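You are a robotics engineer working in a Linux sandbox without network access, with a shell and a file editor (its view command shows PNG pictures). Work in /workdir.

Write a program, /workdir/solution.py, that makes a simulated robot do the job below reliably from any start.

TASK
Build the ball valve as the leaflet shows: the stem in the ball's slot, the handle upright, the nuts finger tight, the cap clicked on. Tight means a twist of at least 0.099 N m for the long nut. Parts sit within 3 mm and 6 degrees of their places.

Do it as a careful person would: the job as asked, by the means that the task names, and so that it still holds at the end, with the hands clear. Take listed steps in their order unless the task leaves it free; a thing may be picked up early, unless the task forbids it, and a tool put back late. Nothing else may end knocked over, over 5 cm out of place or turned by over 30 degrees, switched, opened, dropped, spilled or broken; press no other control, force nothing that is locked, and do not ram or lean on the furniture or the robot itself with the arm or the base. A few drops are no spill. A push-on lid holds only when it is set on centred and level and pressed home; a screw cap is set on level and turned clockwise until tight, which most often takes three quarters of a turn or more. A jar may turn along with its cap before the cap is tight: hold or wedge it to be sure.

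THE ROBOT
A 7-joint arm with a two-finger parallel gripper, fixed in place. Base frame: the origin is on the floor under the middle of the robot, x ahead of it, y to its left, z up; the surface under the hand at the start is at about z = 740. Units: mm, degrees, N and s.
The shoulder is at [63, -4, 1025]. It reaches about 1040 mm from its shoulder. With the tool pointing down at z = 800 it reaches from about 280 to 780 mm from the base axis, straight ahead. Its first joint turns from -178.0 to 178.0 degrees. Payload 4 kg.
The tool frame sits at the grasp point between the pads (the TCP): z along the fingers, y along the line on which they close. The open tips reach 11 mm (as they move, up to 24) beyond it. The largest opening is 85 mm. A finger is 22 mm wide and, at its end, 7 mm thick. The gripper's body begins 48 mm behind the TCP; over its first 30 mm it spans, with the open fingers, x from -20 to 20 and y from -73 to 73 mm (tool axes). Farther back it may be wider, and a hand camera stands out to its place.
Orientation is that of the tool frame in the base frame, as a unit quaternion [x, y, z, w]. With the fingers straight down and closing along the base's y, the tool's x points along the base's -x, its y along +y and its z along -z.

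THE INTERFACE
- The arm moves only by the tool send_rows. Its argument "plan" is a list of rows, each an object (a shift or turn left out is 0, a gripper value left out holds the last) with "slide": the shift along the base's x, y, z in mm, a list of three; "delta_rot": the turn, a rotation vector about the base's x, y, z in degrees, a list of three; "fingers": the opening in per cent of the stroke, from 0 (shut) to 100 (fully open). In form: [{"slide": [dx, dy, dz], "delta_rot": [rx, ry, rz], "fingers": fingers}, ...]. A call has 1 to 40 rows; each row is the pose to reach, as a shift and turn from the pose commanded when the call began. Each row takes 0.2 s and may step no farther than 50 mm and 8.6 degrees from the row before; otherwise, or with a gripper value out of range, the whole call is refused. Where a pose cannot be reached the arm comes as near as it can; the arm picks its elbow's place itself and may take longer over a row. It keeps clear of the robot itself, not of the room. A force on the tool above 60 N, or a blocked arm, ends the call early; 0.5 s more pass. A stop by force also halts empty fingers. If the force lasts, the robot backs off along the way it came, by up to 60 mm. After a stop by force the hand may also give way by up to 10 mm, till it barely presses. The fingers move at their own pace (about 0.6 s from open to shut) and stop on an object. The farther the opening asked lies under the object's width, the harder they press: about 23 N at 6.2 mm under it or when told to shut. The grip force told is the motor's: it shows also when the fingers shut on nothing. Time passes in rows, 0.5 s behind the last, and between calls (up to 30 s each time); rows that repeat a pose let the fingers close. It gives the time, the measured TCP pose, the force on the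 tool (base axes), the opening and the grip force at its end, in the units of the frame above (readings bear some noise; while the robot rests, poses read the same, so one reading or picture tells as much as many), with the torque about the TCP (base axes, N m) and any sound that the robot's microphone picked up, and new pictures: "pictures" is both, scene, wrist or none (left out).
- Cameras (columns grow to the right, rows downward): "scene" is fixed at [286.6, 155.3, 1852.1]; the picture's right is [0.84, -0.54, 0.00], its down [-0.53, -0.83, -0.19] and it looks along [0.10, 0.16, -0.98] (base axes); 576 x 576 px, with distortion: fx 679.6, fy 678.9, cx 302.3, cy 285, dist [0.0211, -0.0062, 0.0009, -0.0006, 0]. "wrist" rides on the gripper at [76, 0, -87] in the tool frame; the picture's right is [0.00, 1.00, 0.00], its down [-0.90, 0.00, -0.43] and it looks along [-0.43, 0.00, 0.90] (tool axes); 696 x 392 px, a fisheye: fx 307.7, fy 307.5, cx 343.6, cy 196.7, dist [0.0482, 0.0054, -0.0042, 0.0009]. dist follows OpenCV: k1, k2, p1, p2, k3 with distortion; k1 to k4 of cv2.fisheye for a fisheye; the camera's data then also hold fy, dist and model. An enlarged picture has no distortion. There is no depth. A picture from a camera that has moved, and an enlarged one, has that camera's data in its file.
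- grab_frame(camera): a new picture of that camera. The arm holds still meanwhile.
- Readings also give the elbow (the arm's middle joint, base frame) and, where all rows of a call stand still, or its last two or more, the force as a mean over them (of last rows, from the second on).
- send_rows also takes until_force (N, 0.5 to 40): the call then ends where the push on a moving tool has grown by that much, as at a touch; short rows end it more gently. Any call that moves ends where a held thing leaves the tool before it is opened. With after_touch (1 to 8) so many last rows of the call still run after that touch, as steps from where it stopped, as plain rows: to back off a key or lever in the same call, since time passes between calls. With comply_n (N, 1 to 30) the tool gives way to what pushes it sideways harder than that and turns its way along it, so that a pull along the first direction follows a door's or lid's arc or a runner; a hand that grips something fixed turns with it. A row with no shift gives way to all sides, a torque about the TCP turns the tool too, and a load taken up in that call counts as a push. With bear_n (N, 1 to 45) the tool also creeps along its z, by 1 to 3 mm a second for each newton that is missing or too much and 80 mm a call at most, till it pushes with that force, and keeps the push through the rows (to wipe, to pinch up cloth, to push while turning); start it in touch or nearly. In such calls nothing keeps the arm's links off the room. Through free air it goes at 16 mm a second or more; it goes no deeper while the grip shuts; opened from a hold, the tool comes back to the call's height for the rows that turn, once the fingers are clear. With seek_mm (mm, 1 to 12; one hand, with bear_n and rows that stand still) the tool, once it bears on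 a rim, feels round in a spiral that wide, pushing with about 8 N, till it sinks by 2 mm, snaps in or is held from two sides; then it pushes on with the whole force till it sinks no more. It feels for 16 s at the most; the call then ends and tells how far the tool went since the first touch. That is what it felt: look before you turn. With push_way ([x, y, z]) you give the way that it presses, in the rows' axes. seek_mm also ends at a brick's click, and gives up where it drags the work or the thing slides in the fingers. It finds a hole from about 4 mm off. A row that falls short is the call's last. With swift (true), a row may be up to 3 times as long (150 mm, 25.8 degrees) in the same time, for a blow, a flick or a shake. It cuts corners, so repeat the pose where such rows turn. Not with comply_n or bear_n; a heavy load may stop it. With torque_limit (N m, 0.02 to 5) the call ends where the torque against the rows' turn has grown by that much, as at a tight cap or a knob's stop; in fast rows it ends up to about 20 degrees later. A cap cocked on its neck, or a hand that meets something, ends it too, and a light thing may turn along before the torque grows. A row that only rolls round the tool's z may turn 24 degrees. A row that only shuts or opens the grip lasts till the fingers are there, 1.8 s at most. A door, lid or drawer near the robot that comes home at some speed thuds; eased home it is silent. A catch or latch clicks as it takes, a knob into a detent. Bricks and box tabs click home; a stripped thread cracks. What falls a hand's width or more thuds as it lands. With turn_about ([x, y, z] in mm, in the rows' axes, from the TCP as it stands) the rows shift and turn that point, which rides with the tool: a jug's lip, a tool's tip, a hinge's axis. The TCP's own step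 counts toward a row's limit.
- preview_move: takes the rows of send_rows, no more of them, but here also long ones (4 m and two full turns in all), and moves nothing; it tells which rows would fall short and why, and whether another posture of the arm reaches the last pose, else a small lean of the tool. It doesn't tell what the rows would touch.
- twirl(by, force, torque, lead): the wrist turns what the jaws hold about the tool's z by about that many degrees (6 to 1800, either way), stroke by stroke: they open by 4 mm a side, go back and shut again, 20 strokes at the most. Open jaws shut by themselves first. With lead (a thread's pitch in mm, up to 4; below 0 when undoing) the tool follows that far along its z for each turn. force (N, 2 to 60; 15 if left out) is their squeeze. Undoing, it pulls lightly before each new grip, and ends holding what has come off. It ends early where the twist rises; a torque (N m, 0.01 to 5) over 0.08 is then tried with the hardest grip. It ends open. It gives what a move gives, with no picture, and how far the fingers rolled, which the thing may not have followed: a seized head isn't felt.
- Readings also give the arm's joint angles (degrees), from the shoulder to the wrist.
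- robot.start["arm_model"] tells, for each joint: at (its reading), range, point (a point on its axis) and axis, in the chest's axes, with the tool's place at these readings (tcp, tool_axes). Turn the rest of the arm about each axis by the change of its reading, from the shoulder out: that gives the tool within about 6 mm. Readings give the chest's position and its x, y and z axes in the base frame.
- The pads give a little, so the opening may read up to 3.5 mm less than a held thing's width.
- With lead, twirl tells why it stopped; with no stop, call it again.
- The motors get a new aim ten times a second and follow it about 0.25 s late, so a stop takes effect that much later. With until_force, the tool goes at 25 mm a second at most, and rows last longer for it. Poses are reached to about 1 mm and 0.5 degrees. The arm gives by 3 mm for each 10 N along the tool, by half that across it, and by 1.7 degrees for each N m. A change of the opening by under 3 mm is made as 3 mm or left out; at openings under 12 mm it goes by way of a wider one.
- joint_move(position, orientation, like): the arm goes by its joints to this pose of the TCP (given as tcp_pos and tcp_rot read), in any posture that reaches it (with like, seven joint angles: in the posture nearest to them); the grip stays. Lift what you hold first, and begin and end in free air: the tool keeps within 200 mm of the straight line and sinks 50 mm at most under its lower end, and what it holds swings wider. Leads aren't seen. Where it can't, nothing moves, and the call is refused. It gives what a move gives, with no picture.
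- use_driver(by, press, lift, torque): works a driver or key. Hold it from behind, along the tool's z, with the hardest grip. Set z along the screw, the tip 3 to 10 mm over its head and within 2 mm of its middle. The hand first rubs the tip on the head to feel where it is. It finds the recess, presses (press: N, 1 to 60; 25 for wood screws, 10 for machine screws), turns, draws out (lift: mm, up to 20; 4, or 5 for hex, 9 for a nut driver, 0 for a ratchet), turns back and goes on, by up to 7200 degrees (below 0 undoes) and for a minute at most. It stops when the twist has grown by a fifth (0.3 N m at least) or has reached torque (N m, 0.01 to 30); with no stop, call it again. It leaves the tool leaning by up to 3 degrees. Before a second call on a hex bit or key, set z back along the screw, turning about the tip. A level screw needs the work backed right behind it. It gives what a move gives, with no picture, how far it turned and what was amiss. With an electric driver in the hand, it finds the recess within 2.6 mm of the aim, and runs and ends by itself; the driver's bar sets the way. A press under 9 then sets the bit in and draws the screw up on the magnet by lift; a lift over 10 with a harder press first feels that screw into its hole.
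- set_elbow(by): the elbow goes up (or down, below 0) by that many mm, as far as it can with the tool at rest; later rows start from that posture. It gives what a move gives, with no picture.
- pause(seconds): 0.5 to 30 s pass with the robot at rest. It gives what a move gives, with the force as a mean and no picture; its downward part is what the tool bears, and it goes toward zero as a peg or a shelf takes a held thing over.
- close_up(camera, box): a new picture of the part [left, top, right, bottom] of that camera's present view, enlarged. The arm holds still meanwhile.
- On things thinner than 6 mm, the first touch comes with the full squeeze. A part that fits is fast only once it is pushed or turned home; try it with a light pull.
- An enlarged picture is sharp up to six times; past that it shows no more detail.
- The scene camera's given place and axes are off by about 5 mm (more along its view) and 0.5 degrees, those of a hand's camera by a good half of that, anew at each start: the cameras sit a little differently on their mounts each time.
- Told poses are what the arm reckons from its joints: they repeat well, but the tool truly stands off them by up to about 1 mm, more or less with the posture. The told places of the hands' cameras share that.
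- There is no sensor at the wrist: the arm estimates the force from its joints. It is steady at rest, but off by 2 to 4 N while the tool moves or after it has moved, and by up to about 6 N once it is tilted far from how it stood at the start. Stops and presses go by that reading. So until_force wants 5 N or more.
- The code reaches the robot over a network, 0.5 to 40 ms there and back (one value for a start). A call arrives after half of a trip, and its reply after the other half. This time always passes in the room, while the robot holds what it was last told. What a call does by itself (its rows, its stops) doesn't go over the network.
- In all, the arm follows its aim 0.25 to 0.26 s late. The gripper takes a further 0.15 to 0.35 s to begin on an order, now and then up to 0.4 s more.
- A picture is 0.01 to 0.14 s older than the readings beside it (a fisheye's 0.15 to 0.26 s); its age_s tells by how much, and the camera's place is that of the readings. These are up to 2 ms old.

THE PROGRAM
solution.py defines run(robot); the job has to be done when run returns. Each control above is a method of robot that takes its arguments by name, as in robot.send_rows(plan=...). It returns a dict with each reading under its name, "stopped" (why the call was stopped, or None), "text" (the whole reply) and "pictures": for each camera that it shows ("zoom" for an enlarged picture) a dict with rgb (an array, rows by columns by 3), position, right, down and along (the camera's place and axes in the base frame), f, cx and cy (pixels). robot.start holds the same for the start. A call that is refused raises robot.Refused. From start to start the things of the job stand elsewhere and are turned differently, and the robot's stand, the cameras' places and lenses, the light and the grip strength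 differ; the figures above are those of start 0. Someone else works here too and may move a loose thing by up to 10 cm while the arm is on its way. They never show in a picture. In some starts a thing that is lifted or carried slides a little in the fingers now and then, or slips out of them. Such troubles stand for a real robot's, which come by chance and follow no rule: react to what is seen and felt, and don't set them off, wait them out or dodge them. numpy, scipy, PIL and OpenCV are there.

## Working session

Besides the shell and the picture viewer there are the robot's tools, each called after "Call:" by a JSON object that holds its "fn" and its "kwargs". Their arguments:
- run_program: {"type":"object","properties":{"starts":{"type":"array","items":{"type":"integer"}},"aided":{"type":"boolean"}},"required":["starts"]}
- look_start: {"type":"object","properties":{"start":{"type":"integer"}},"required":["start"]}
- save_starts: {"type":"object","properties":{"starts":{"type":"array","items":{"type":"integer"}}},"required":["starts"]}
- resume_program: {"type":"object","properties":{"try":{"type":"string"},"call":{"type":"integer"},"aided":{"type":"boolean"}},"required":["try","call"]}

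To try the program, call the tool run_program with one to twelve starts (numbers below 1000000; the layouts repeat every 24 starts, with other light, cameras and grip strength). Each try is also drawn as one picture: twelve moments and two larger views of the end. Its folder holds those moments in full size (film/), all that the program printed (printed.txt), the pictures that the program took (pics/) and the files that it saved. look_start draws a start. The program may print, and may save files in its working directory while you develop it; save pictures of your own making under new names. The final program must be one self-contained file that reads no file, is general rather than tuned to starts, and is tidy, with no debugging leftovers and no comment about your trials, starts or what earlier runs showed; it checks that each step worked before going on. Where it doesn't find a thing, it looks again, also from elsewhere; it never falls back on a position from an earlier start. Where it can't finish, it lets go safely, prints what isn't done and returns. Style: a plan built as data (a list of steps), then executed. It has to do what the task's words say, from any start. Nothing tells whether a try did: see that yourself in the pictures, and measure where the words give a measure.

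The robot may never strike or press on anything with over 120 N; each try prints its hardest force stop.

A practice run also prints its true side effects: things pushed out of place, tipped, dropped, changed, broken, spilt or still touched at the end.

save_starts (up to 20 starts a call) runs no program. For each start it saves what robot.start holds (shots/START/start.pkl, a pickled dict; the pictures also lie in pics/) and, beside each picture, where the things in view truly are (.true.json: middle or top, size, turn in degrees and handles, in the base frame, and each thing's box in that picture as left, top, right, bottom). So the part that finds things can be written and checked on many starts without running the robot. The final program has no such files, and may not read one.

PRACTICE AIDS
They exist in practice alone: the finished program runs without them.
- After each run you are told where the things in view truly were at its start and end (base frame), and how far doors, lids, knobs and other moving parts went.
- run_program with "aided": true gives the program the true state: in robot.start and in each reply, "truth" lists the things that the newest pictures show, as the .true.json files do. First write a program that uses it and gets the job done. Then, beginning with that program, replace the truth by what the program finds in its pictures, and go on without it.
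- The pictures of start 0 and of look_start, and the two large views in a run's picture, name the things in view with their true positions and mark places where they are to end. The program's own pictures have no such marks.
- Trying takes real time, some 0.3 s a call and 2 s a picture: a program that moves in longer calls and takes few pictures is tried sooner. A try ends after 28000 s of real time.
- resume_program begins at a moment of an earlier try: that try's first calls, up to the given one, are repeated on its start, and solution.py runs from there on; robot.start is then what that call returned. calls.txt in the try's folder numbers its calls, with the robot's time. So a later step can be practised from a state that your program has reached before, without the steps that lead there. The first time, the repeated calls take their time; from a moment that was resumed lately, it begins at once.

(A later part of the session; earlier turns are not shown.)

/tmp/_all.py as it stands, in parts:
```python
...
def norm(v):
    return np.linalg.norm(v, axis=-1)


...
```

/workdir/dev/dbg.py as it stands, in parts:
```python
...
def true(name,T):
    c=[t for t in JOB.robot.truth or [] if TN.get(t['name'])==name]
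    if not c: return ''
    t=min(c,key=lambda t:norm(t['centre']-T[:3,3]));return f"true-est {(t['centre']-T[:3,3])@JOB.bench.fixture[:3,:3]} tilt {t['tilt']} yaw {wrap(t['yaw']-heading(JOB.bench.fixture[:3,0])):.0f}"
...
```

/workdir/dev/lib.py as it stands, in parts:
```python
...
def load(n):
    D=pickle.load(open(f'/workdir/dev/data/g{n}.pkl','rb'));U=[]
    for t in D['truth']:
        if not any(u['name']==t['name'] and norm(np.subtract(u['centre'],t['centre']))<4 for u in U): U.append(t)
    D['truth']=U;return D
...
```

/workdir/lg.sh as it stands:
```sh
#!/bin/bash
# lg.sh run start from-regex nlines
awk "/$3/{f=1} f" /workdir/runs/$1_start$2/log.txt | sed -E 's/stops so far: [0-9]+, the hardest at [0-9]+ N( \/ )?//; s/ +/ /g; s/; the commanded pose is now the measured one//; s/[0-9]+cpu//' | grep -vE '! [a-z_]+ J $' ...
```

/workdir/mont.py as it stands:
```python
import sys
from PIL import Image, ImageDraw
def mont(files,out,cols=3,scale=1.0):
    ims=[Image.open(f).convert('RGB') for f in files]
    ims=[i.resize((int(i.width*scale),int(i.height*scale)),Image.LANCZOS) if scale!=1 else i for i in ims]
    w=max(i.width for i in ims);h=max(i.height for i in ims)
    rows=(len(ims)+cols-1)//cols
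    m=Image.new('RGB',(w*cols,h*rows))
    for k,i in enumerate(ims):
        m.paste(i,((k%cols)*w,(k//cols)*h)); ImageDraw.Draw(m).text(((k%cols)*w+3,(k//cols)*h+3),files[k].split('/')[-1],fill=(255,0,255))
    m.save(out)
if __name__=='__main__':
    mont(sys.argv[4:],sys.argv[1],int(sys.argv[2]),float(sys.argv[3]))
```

```bash
cd /workdir; ./lg.sh 029 58 "== 25 " 60 200 | grep -v "spot\|NEG"; ./lg.sh 029 61 "== 26 " 60 200 | grep -v "spot\|NEG"; python3 mont.py /tmp/a.png 2 0.9 $(ls runs/029_start58/s*.jpg | tail -1) $(ls runs/029_start61/s*.jpg | tail -1)
```

```text
[1043 2486s] == 25 gland ring
[1054 2504s] inspect ring None [0.32, 0.29, 0.28] coat [0.77 0. ] [0. 0. 0. 0. 0. 0.] true-est [210.19 -48.88 -45.32] tilt 90 yaw -0 s152
[1060 2511s] measure ring 0.74 [ 208.8 -100.4 17. 0.3 -127.1 -127.2] fits [0.87, 0.87, 0.87, 0.85, 0.87, 0.87, 0.81, 0.76] true-est [1.37 0.39 0.08] tilt 90 yaw -0  s154
[1060 2511s] plan_fit None 
[1060 2511s] plan_fit w22 s7.5 o32 pick yaw -105 tilt 10 roll 68 -> [ 0. -51.1 62.4] yaw 0 tilt 10 roll 175 
[1060 2511s] plan_aside w22 s7.5 o32 pick yaw -180 tilt 30 roll 15 -> [ 50. -150. 11.] yaw -105 tilt 30 roll 56 
[1070 2526s] pick g30.8 0.88 moved [ 0.1 0.6 0. -0. 0. -0. ] op 21.6 carry [-0.49 0. -0.79] s155
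[1072 2532s] guarded end off [ 0.5 -0.3 1.7] F [-0.49 -0.22 5.3 ] part [ 50.6 -150.3 11.2]
[1080 2542s] measure ring 0.79 [ 49.8 -151. 11. 62.9 68.4 42.8] fits [0.88, 0.88, 0.87, 0.88, 0.88, 0.88, 0.88, 0.87] true-est [0.55 0.33 0.11] tilt 90 yaw 75  s157
[1080 2542s] plan_fit w22 s7.5 o32 pick yaw -105 tilt 10 roll 68 -> [ 0. -51.1 62.4] yaw 0 tilt 10 roll 175 
[1090 2554s] pick g34.2 0.9 moved [-0.1 0.2 0. 0. 0. 0. ] op 21.6 carry [ 0.36 0. -1.13] s158
[1093 2560s] line_up firm 0.8 [ 1.2 0. 0. -0. -0. -0. ] slid 0.84 [ 0.4 0.1 1. -0. 0.2 -0. ] onto 0.63 [ 0.5 -1.4 -0. 0. ] op 21.6 s159
[1095 2562s] guarded end off [ 0.7 -0.1 -0.7] F [-0.64 -1.48 -0. ] part [ 1.2 -73.6 61.7]
[1097 2563s] line_up firm 0.83 [-0.3 0.2 0. 0. 0. 0. ] slid 0.84 [-0.6 0.2 0.5 0. 0.5 0. ] onto 0.77 [ 0.5 -1.2 -0. 0.1] op 21.6 s160
[1099 2567s] guarded end off [ 0.1 -0.8 -0.1] F [-1.06 -2.9 0.4 ] part [ 0.6 -51.7 62.3]
[1104 2573s] inspect ring True [0.87] coat [0.75 0.98] [ 0.8 -0.3 0. 0. -0.2 0.5] true-est [ 1.68 0.12 -0.17] tilt 90 yaw -179 s161
[1104 2573s] == 26 handle, upright
[1117 2599s] inspect handle None [0.27, 0.16, 0.18] coat [0.86 0. ] [0. 0. 0. 0. 0. 0.] true-est [261.82 -38.96 -21.04] tilt 90 yaw -0 s162
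[1123 2607s] measure handle 0.53 [ 258.1 -100.5 40.7 0.4 -127. -127.1] fits [0.72, 0.72, 0.59, 0.57] true-est [3.68 1.12 0.41] tilt 90 yaw -0  s164
[1123 2607s] plan_fit w18.4 s3.7 o28.4 pick yaw -180 tilt 0 roll 25 -> [ 0. -60.4 62.1] yaw 0 tilt -0 roll 175 
[1133 2620s] pick g29.0 0.59 moved [ 2.7 0.2 -0. -0. -0. -0. ] op 18.4 carry [ 0.28 0. -1.57] s165
[1137 2627s] line_up firm 0.63 [ 0.6 0.5 -0. 0. 0. 0. ] slid 0.69 [ 1.3 0.4 -0.8 -0.4 -0. -0. ] onto 0.0 [0. 0. 0. 0.] op 18.4 s166
[1139 2629s] guarded end off [ 0.1 -0. 0.8] F [0.99 0.42 0.5 ] part [ 0. -71.6 62.9]
[1141 2630s] line_up firm 0.63 [-0.3 -0.1 -0. 0. 0. 0. ] slid 0.67 [ 0.2 -0.3 -0.5 -0.3 0.1 -0. ] onto 0.9 [0.8 1.4 0. 0. ] op 18.4 s167
[1143 2633s] guarded end off [ 0.2 -0. 0.5] F [ 0.85 -0.28 -0.1 ] part [ 1. -60.6 62.6]
[1153 2651s] inspect handle False [0.43, 0.49] coat [0.94 0.94] [ 1.7 -2.6 -0. 0. -1.7 -0.1] true-est [ 1.67 -0.47 -0.88] tilt 87 yaw 179 s168
[1155 2655s] guarded STOP off [ 0.2 -2.3 0.8] F [ 1.13 -1.98 -0. ]
[1163 2665s] ! send_rows stopped in row 3: the arm was blocked (hand on something outside) J 
[1164 2666s] push from [ 0.2 -74.8 81.4] [(0.1, 12), (0.4, 24), (0.6, 33), (0.8, 34), (1.0, 35), (1.4, 35), (1.6, 36), (1.4, 4), (1.4, 4)]
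[1168 2672s] inspect handle True [0.42] coat [0.83 0.96] [ 0.2 -0.9 -0. 0. -0.4 0.7] true-est [ 0.96 0.23 -0.88] tilt 87 yaw 180 s169
[1168 2672s] == 27 cap, clicked on
[1179 2691s] inspect cap None [0.14, 0.24, 0.24] coat [0.91 0. ] [0. 0. 0. 0. 0. 0.] s170
[1185 2699s] measure cap 0.58 [ 297.2 -108.9 14. 90. 4.2 4.1] fits [0.66, 0.64, 0.49, 0.64, 0.65, 0.65, 0.66, 0.51, 0.64]  s172
[1185 2699s] plan_fit w18.5 s6 o25.5 pick yaw 5 tilt 10 roll -142 -> [ 0. -71.9 61.7] yaw 0 tilt 10 roll 174 
[1197 2720s] pick g30.0 0.73 moved [ 0.3 -0.2 -0. -0. -0. 0. ] op 18.4 carry [-0.29 0. -0.14] s173
[1200 2724s] line_up firm 0.73 [-0.3 0.1 0. -0. 0. -0. ] slid 0.78 [-1.4 0.2 1.4 -0.1 0.1 -0.2] onto 0.72 [ 0.4 -0.4 -0. 0. ] op 18.4 s174
[1202 2727s] guarded end off [ 0.1 -1.8 -0.1] F [-0.22 -4.46 1.9 ] part [ 0.5 -72. 61.6]
[1205 2730s] push from [ 1.1 -81.4 81.3] [(0.3, 10), (0.5, 15), (-0.1, 3)]
[1213 2741s] push from [ 0. -89.8 79.8] [(1.1, 13), (1.3, 22), (1.6, 28), (0.1, 1)]
[1217 2746s] inspect cap True [0.67] coat [0.9 0.62] [ 0.6 -0.3 -0. 0. -0.5 0.3] s175
[1217 2746s] == 28 take the hand away
[1218 2749s] END real 4058 cpu 246
[1081 2540s] == 26 handle, upright
[1093 2565s] inspect handle None [0.18, 0.17, 0.17] coat [0.85 0. ] [ 0. 0. 0. -0. 0. -0.] true-est [260.14 -38.84 -20.48] tilt 90 yaw 0 s158
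[1099 2572s] measure handle 0.56 [259.2 -99.7 40.7 0.2 127.1 127.2] fits [0.74, 0.74, 0.6, 0.59] true-est [0.89 0.5 0.97] tilt 90 yaw 0  s160
[1099 2572s] plan_fit w18.4 s3.7 o28.4 pick yaw 180 tilt 0 roll 30 -> [ 0. -60.4 62.1] yaw -0 tilt -0 roll 173 
[1109 2586s] pick g26.8 0.6 moved [ 1.7 -0. 0. -0. 0. 0. ] op 18.4 carry [-0.1 0. -1.11] s161
[1113 2594s] line_up firm 0.58 [ 1.1 -0.8 0. -0. 0. -0. ] slid 0.65 [ 0.7 -1. 0.5 -0.2 0.4 -0. ] onto 0.0 [ 0. 0. 0. -0.] op 18.4 s162
[1115 2596s] guarded end off [-0.8 0.7 -0.3] F [-2.1 -0.7 -0. ] part [ -0.8 -70.7 61.8]
[1117 2597s] line_up firm 0.6 [-0.4 -0.2 -0. -0. 0. -0. ] slid 0.64 [-0.4 -0.3 0.1 -0.2 0.5 -0.1] onto 0.82 [0.6 1.4 0. 0. ] op 18.4 s163
[1119 2600s] guarded end off [-0.5 0.4 -0.5] F [-2.7 -1.71 0.2 ] part [ 0.1 -59.9 61.6]
[1125 2612s] inspect handle True [0.5] coat [0.84 0.91] [ 0.5 -1.7 -0. 0. 0.9 0.3] true-est [-0.95 0.65 -0.56] tilt 87 yaw -180 s164
[1125 2612s] == 27 cap, clicked on
[1137 2632s] inspect cap None [0.14, 0.25, 0.25] coat [0.9 0. ] [ 0. 0. 0. -0. 0. -0.] s165
[1143 2640s] measure cap 0.62 [ 307.3 -108.2 14. 89.8 -8. -7.9] fits [0.69, 0.69, 0.49, 0.69, 0.66, 0.7, 0.64, 0.54, 0.7]  s167
[1143 2640s] plan_fit w18.5 s6 o28.5 pick yaw -10 tilt 10 roll -149 -> [ 0. -71.9 61.7] yaw -0 tilt 10 roll 171 
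[1155 2663s] pick g27.2 0.72 moved [ 0. 0.3 0. -0. 0. 0. ] op 18.4 carry [ 0.67 0. -0.25] s168
[1158 2667s] line_up firm 0.62 [ 1.1 -1.5 0. -0. -0. -0. ] slid 0.74 [ 0.2 -1.8 1.2 0.1 0.2 0.2] onto 0.59 [ 0.8 -0.2 0. 0. ] op 18.4 s169
[1160 2670s] guarded end off [ 0.5 -0.8 -0.6] F [-1.3 -1.3 2. ] part [ 1.2 -71.2 61.1]
[1163 2673s] push from [ 0.2 -79.9 81.7] [(0.7, 10), (0.8, 13), (0.4, 3)]
[1172 2684s] push from [ 0.8 -90. 79.3] [(0.9, 12), (1.3, 20), (1.7, 26), (1.8, 30), (0.7, 2)]
[1176 2689s] inspect cap True [0.6] coat [0.9 0.54] [ 1.2 -0.5 -0. 0. 0.2 0.5] s170
[1176 2689s] == 28 take the hand away
[1177 2692s] END real 4095 cpu 203
```

View /workdir/runs/029_start61/film.png

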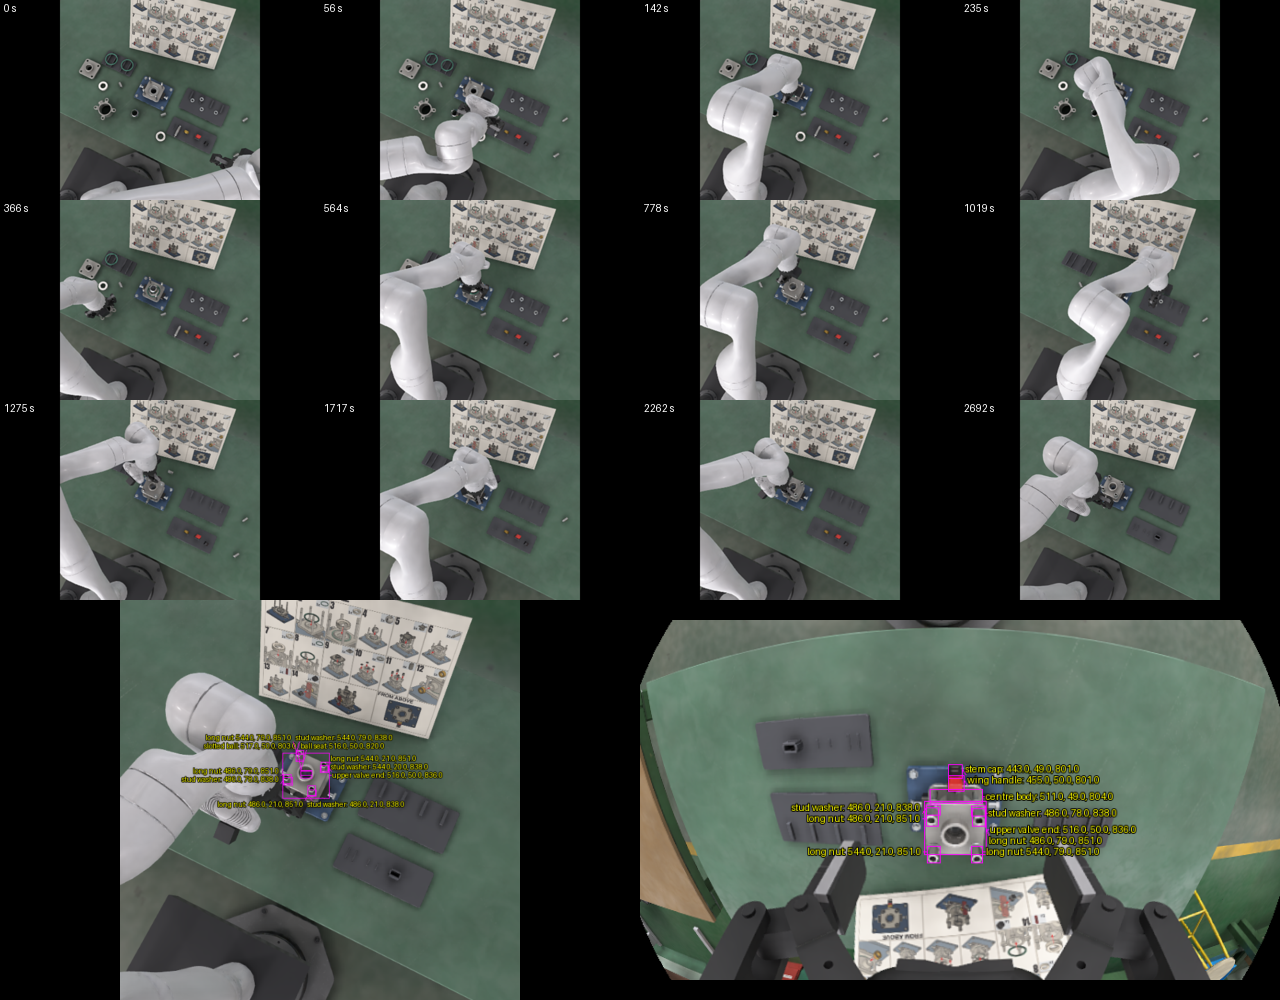

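```bash
cd /workdir; grep -h "heard" runs/029_*/log.txt | sed -E 's/^\[[0-9]+ [0-9]+s\] +//' | cut -c1-70 | sort | uniq -c | head; grep -l "snap" runs/01*/printed.txt runs/01*/calls.txt 2>/dev/null | head; for f in $(grep -l "snap" runs/01*/printed.txt | head -3); do echo $f; grep -B9 -A9 "snap" $f | cut -c1-200 | head -40; done; tail -5 runs/029_start61/calls.txt | cut -c1-200
```

```text
      1 ! send_rows heard: thud / stopped in row 7: the held thing left the to
runs/018_start13/printed.txt
runs/018_start13/printed.txt
  true wing handle [ -0.7 -59.3  61. ] [18.0, 69.0, 8.0] 0.09999999999999432 93
cap [ 306.08 -108.64   13.98   89.74   -7.91   -7.91] 0.82
down | tcp [ 305.6  -113.37   31.8 ] lag [ 0.4  0.2 -0.6] F [1.  0.5 0.3] op 30.4 0.0  
grip | tcp [ 305.5  -113.37   31.7 ] lag [ 0.3  0.2 -0.7] F [0.9 0.5 0.4] op 18.5 38.3  
front | tcp [ -0.24 -90.7   80.9 ] lag [-0.39 -0.18  0.29] F [-0.   1.  -0.9] op 18.5 37.3  
cap held moved [-0.78 -0.13  0.08] [ 0.14 -0.03  0.5 ] 0.89 fixture [ 1.21  0.22 -0.    0.01  0.   -0.05] 0.67
in | tcp [  0.03 -76.1   79.4 ] lag [-0.11 -3.58 -1.21] F [ 0.81 -5.4   0.9 ] op 18.5 38.3  
[ -0.4  -71.79  -1.12]
push | tcp [  0.23 -75.    79.8 ] lag [ 0.09 -4.48 -0.81] F [ 1.31 -8.4   2.5 ] op 18.5 37.9  
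heard: snap
push | tcp [  0.03 -74.8   79.9 ] lag [-0.12 -6.28 -0.71] F [  0.62 -11.2    4.7 ] op 18.5 37.6  

push | tcp [ -0.07 -74.7   80.  ] lag [-0.22 -8.18 -0.61] F [  1.22 -12.7    3.3 ] op 18.5 38.0  

push | tcp [ -0.07 -74.5   79.9 ] lag [-0.22 -9.98 -0.71] F [  0.93 -16.4    5.9 ] op 18.5 38.2  

left [  0.05 -71.69  62.77  90.    -0.     0.  ] 0.0
  true stem cap [ -0.68 -71.3   61.  ] [18.0, 16.0, 15.0] 0.09999999999999432 93
touch | tcp [ -0.14 -89.7   80.3 ] lag [0. 0. 0.] F [1.1 0.  0.1] op 0.0 28.0 stopped in row 12: the force on the tool changed by as much  
1173 2684.7 s send_rows
1174 2687.7 s send_rows
1175 2688.8 s pause
1176 2688.8 s close_up
1177 2692.1 s send_rows
```

```bash
cd /workdir/dev; cat > t24.py <<'EOF'
from lib import *
import sys
for run in sys.argv[1:]:
    print(run)
    for f in sorted(glob.glob(f'/workdir/runs/{run}/k*.pkl'))[-12:]:
        d=pickle.load(open(f,'rb'));F=d['state']['bench'][0];tr=d['truth'] or []
        ref=[t for t in tr if t['name']=='upper valve end']
        if not ref: continue
        o=np.array(ref[0]['centre'])
        print(os.path.basename(f)[:-4],' '.join(f"{t['name'].split()[-1]}{((t['centre']-o)@F[:3,:3]+[0,0,96.3]).round(1)}t{t['tilt']}" for t in tr if t['name'] in('valve stem','gland ring','wing handle','stem cap','slotted ball') and norm(t['centre']-o)<100))
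EOF
python3 t24.py 029_start58 029_start61; grep -E "true (valve stem|gland|wing|stem cap|slotted|upper valve)" ../runs/018_start13/printed.txt | tail -12; grep -n "" e13.py | tail -30
```

```text
029_start58
k160_line_up ball[-0.   1.4 63.3]t0 stem[  0.6 -45.9  62.3]t90 ring[  0.6 -72.8  62.2]t90
k161_inspect ball[-0.   1.4 63.3]t0 stem[  0.6 -43.1  62.3]t90 ring[  0.6 -51.6  62.3]t90
k162_inspect ball[-0.   1.4 63.3]t0 stem[  0.6 -43.1  62.3]t90 ring[  0.6 -51.6  62.3]t90
k164_measure ball[-0.   1.4 63.3]t0 stem[  0.6 -43.1  62.3]t90 ring[  0.6 -51.6  62.3]t90
k166_line_up ball[-0.   1.4 63.3]t0 stem[  0.6 -43.1  62.3]t90 ring[  0.6 -51.6  62.3]t90 handle[ -0.1 -83.4  61.2]t90
k167_line_up ball[-0.   1.4 63.3]t0 stem[  0.6 -43.1  62.3]t90 ring[  0.6 -51.6  62.3]t90 handle[ -0.1 -72.1  63.2]t91
k168_inspect ball[-0.   1.4 63.3]t0 stem[ -0.1 -43.8  62.3]t93 ring[  0.6 -51.6  62.3]t87 handle[  0.6 -61.5  61.2]t87
k169_inspect ball[-0.   1.4 63.3]t0 stem[ -0.1 -43.8  62.3]t93 ring[ -0.1 -50.9  62.3]t90 handle[ -0.1 -60.8  61.2]t87
k170_inspect ball[-0.   1.4 63.3]t0 stem[ -0.1 -43.8  62.3]t93 ring[ -0.1 -50.9  62.3]t90 handle[ -0.1 -60.8  61.2]t87
k172_measure ball[-0.   1.4 63.3]t0 stem[ -0.1 -43.8  62.3]t93 ring[ -0.1 -50.9  62.3]t90 handle[ -0.1 -60.8  61.2]t87
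k174_line_up ball[-0.   1.4 63.3]t0 stem[ -0.1 -43.8  62.3]t93 ring[ -0.1 -50.9  62.3]t90 handle[ -0.1 -60.8  61.2]t87
k175_inspect ball[-0.   1.4 63.3]t0 stem[ -0.1 -43.8  62.3]t93 ring[ -0.1 -50.9  62.3]t89 handle[ -0.1 -60.8  61.2]t88
029_start61
k155_line_up ball[ 0.   0.  63.3]t0 stem[  1.1 -46.   62.3]t90 ring[  1.2 -88.   61.3]t90
k156_line_up ball[ 0.   0.  63.3]t0 stem[  1.1 -46.   62.3]t90 ring[  1.2 -72.   62.3]t90
k157_inspect ball[ 0.   0.  63.3]t0 stem[  1.1 -44.   62.3]t90 ring[  1.1 -52.   62.3]t90
k158_inspect ball[ 0.   0.  63.3]t0 stem[  1.1 -44.   62.3]t90 ring[  1.1 -52.   62.3]t90
k160_measure ball[ 0.   0.  63.3]t0 stem[  1.1 -44.   62.3]t90 ring[  1.1 -52.   62.3]t90
k162_line_up ball[ 0.   0.  63.3]t0 stem[  1.1 -44.   62.3]t90 ring[  1.1 -52.   62.3]t90 handle[  0.2 -84.   62.3]t90
k163_line_up ball[ 0.   0.  63.3]t0 stem[  1.1 -44.   62.3]t90 ring[  1.1 -52.   62.3]t90 handle[ -0.8 -72.   62.3]t90
k164_inspect ball[ 0.   0.  63.3]t0 stem[  1.1 -44.   62.3]t93 ring[  1.1 -52.   62.3]t87 handle[  0.1 -61.   61.3]t87
k165_inspect ball[ 0.   0.  63.3]t0 stem[  1.1 -44.   62.3]t93 ring[  1.1 -52.   62.3]t87 handle[  0.1 -61.   61.3]t87
k167_measure ball[ 0.   0.  63.3]t0 stem[  1.1 -44.   62.3]t93 ring[  1.1 -52.   62.3]t87 handle[  0.1 -61.   61.3]t87
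k169_line_up ball[ 0.   0.  63.3]t0 stem[  1.1 -44.   62.3]t93 ring[  1.1 -52.   62.3]t87 handle[  0.1 -61.   61.3]t87
k170_inspect ball[ 0.   1.  63.3]t0 stem[  1.1 -44.   62.3]t93 ring[  1.1 -52.   62.3]t88 handle[  0.1 -61.   61.3]t88
  true upper valve end [-0.8  0.7 98. ] [80.0, 80.0, 29.0] 90.10000000000002 3
  true gland ring [208.37 -99.94  17.  ] [22.0, 22.0, 10.0] 0.09999999999999432 90
  true wing handle [ -0.7 -59.3  61. ] [18.0, 69.0, 8.0] 0.09999999999999432 93
  true stem cap [ -0.68 -71.3   61.  ] [18.0, 16.0, 15.0] 0.09999999999999432 93
  true upper valve end [-0.8  0.7 98. ] [80.0, 80.0, 29.0] 90.10000000000002 3
  true valve stem [ -0.72 -44.3   62.  ] [12.0, 12.0, 56.0] 1.0999999999999943 92
  true gland ring [208.37 -99.94  17.  ] [22.0, 22.0, 10.0] 0.09999999999999432 90
  true wing handle [ -0.7 -59.3  61. ] [18.0, 69.0, 8.0] 1.0999999999999943 92
  true stem cap [ -0.68 -71.3   61.  ] [18.0, 16.0, 15.0] 1.0999999999999943 92
9:    y=heading(-P[:3,2])-x.yaw;q=apply(x.iF@P,[0,0,7.5])
10:    a.go(x.H(q[0],q[1],12+fingertip(22),y));x.say('down');a.grip(0);x.say('grip');G=inv(a.pose)@P
11:    goal=shift(0,-51.1,0)@FRONTWARD
12:    a.travel(B@shift(0,-32)@goal@inv(G),900);x.say('front');G2,F2=x.both('ring',RING,G,(2,2,2,3,3,3),built,45)
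13:    st=a.move(Y*36,step=1.5,until_force=8);x.say('in',st);print((inv(B)@a.pose@G)[:3,3])
14:    for i in range(3): a.move(Y*2);x.say('push')
15:    a.move(Y*-6);a.grip(32);a.move([0,0,40]);x.snap('left',RING,B@goal,(.3,2,.3,1,1,1),25,screens=[(BODY,B),x.hand()]);x.truth('ring')
16:    # handle
17:    P=F@shift(260.4,-100,40.7)@FRONTWARD;c=x.rel(P)
18:    a.travel(x.H(c[0],c[1]-8,135,0),900,32);P=x.snap('handle',HANDLE,P,(4,4,.3,2,2,5),42,screens=[x.hand()])
19:    y=heading(-P[:3,2])-x.yaw;q=apply(x.iF@P,[0,0,3])
20:    a.go(x.H(q[0],q[1],34+fingertip(18),y));x.say('down');a.grip(0);x.say('grip');G=inv(a.pose)@P
21:    goal=shift(0,-60.4,0)@FRONTWARD
22:    a.travel(B@shift(0,-22)@goal@inv(G),910);x.say('front');G2,F2=x.both('handle',HANDLE,G,(2,2,2,3,3,3),built,55)
23:    st=a.move(Y*26,step=1.5,until_force=8);x.say('in',st);print((inv(B)@a.pose@G)[:3,3])
24:    for i in range(3): a.move(Y*2);x.say('push')
25:    a.move(Y*-6);a.grip(30);a.move([0,0,50]);x.snap('left',HANDLE,B@goal,(.3,2,.3,2,4,2),45,screens=[(BODY,B),x.hand()]);x.truth('handle')
26:    # cap
27:    P=shift(406,-257,754)@turn(z=-100)@FRONTWARD;c=x.rel(P)
28:    a.travel(x.H(c[0],c[1]-8,70,0),900,30);P=x.snap('cap',CAP,P,(4,4,.3,.1,.1,5),20,screens=[x.hand()])
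29:    y=heading(-P[:3,2])-x.yaw;q=apply(x.iF@P,[0,0,5])
30:    a.go(x.H(q[0],q[1],8+fingertip(18),y));x.say('down');a.grip(0);x.say('grip');G=inv(a.pose)@P
31:    goal=shift(0,-72,0)@FRONTWARD
32:    a.travel(B@shift(0,-14)@goal@inv(G),900);x.say('front');G2,F2=x.both('cap',CAP,G,(2,2,2,3,3,3),built,35)
33:    st=a.move(Y*18,step=1.5,until_force=8);x.say('in',st);print((inv(B)@a.pose@G)[:3,3])
34:    for i in range(4): a.move(Y*2);x.say('push');print(tail(a.state))
35:    a.move(Y*-8);a.grip(28);a.move(Y*-25);x.snap('left',CAP,B@goal,(.3,2,.3,1,5,1),25,screens=[x.hand()]);x.truth('cap')
36:    a.go(x.H(0,-99,56+fingertip(0),0),0);st=a.move(Y*12,step=1,until_force=5);x.say('touch',st)
37:    for i in range(7): a.move(Y*3);x.say('push');print(tail(a.state))
38:    a.move(Y*-35);x.truth('')
```

View /tmp/a.png

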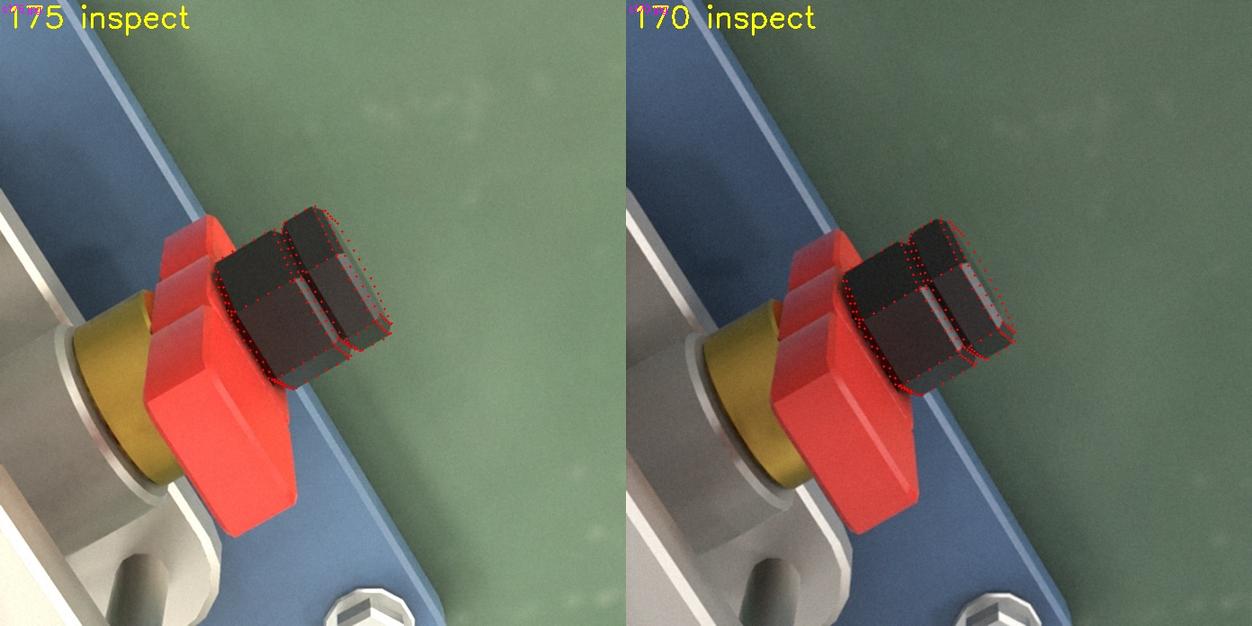

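```bash
cd /workdir; ls start0/pics shots | head -20; ls pics | head; python3 - <<'EOF'
import json,glob
f=sorted(glob.glob('/workdir/shots/*/pics/*.true.json'))[0];d=json.load(open(f));print(f,type(d));print(json.dumps(d)[:900])
EOF
grep -h -A8 "== 5 stem" runs/029_start{58,61,63}/log.txt | grep -E "guarded|inspect stem T" | cut -c1-170; grep -h "inspect stem T" runs/029_*/log.txt | cut -c1-170;  grep -h "inspect ball T" runs/029_*/log.txt | cut -c1-170
```

```text
shots:
0
1
10
11
12
13
14
15
16
17
18
19
2
20
21
22
23
3
4
/workdir/shots/0/pics/000_scene.true.json <class 'dict'>
{"time_s": 0.0, "things": [{"name": "body seal", "centre": [358.0, 597.0, 755.0], "size": [58.0, 58.0, 3.0], "yaw": -47.0, "tilt": 0, "foot_top_z": [754.0, 757.0], "box": [186, 158, 221, 191]}, {"name": "body seal", "centre": [299.0, 658.0, 755.0], "size": [58.0, 58.0, 3.0], "yaw": -47.0, "tilt": 0, "foot_top_z": [754.0, 757.0], "box": [137, 147, 172, 180]}, {"name": "ball seat", "centre": [316.0, 405.0, 746.0], "size": [41.0, 41.0, 11.0], "yaw": 109.0, "tilt": 0, "foot_top_z": [740.0, 751.0], "box": [230, 269, 255, 294]}, {"name": "ball seat", "centre": [294.0, 495.0, 745.0], "size": [41.0, 41.0, 11.0], "yaw": -65.0, "tilt": 180, "foot_top_z": [740.0, 751.0], "box": [190, 231, 216, 257]}, {"name": "slotted ball", "centre": [218.0, 387.0, 756.0], "size": [41.0, 41.0, 32.0], "yaw": -95.0, "tilt": 0, "foot_top_z": [740.0, 772.0], "box": [183, 309, 209, 335]}, {"name": "centre body", "centr
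[258 433s]   guarded end off [ 0.3  0.2 -0.3] F [0.78 0.21 0.7 ] part [  0.7 -44.5  62.6]
[267 450s]   guarded end off [-0.4  0.4 -0.3] F [ 0.  -1.3 -1.7] part [  0.2 -44.8  62.6]
[272 448s]  inspect stem True [0.74] coat [0.42 0.97] [-0.2  1.3 -0.   0.   0.7 -0.5] true-est [-0.56  2.47 -0.46] tilt 90 yaw -0 s040
[319 531s]  inspect stem True [0.74] coat [0.4  0.98] [ 0.3  1.4 -0.   0.  -1.4  0.1] true-est [-0.53  1.63 -1.03] tilt 90 yaw -0 s050
[277 457s]  inspect stem True [0.69] coat [0.43 0.96] [-0.9 -0.   0.  -0.  -0.4 -0.8] true-est [-0.8   0.59 -1.45] tilt 90 yaw -1 s042
[264 442s]  inspect stem True [0.69] coat [0.41 0.97] [ 0.4  1.2 -0.   0.  -0.   0.3] true-est [ 1.69  1.3  -0.57] tilt 90 yaw -0 s038
[273 459s]  inspect stem True [0.67] coat [0.43 0.98] [ 0.1  0.1 -0.   0.  -0.1 -0.2] true-est [-0.97  0.45 -0.26] tilt 90 yaw 0 s040
[324 538s]  inspect stem True [0.68] coat [0.43 0.98] [ 0.7  0.  -0.   0.  -1.   0.1] true-est [ 1.32 -0.6  -1.33] tilt 90 yaw 0 s051
[328 552s]  inspect stem True [0.67] coat [0.4  0.97] [ 0.4  1.4 -0.   0.  -1.2  0.6] true-est [ 0.77 -0.07 -0.55] tilt 90 yaw 1 s050
[330 541s]  inspect stem True [0.7] coat [0.42 0.99] [-0.8 -0.4 -0.   0.   0.6 -0.1] true-est [ 0.51  0.48 -0.89] tilt 90 yaw -0 s052
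[188 310s]  inspect ball True [0.78] coat [1.   0.61] [-0.  -0.1  0.9  0.1 -0.  -1.1] true-est [-1.24  1.82  0.61] tilt 0 yaw -0 s027
[240 408s]  inspect ball True [0.71] coat [1.   0.68] [-0.3 -0.   0.8  0.7 -1.2 -0.4] true-est [-1.2   0.98 -0.1 ] tilt 0 yaw 1 s037
[193 317s]  inspect ball True [0.75] coat [1.  0.6] [ 0.2 -0.   0.9  0.1  0.4  1.7] true-est [-0.08  1.35 -0.48] tilt 0 yaw 1 s029
[180 301s]  inspect ball True [0.76] coat [1.   0.66] [-0.1 -0.   1.4 -0.  -0.1  1.6] true-est [1.04 2.06 0.48] tilt 0 yaw 1 s025
[188 316s]  inspect ball True [0.71] coat [1.   0.61] [-0.3 -0.1  1.4 -0.  -1.1 -2. ] true-est [-1.06  1.25  0.76] tilt 0 yaw -1 s027
[241 394s]  inspect ball True [0.67] coat [1.   0.63] [ 0.3  0.  -0.4  0.5  1.6 -0.3] true-est [ 1.27 -0.54 -0.35] tilt 0 yaw -1 s038
[244 407s]  inspect ball True [0.69] coat [1.   0.63] [-0.3 -0.2  0.7  0.5 -1.4 -2.3] true-est [-0.24 -0.27  0.45] tilt 0 yaw -1 s037
[215 347s]  inspect ball True [0.63] coat [1.   0.68] [-0.4 -0.  -1.2 -1.1 -1.3 -2.7] true-est [-0.2   1.24  0.17] tilt 0 yaw -1 s031
```

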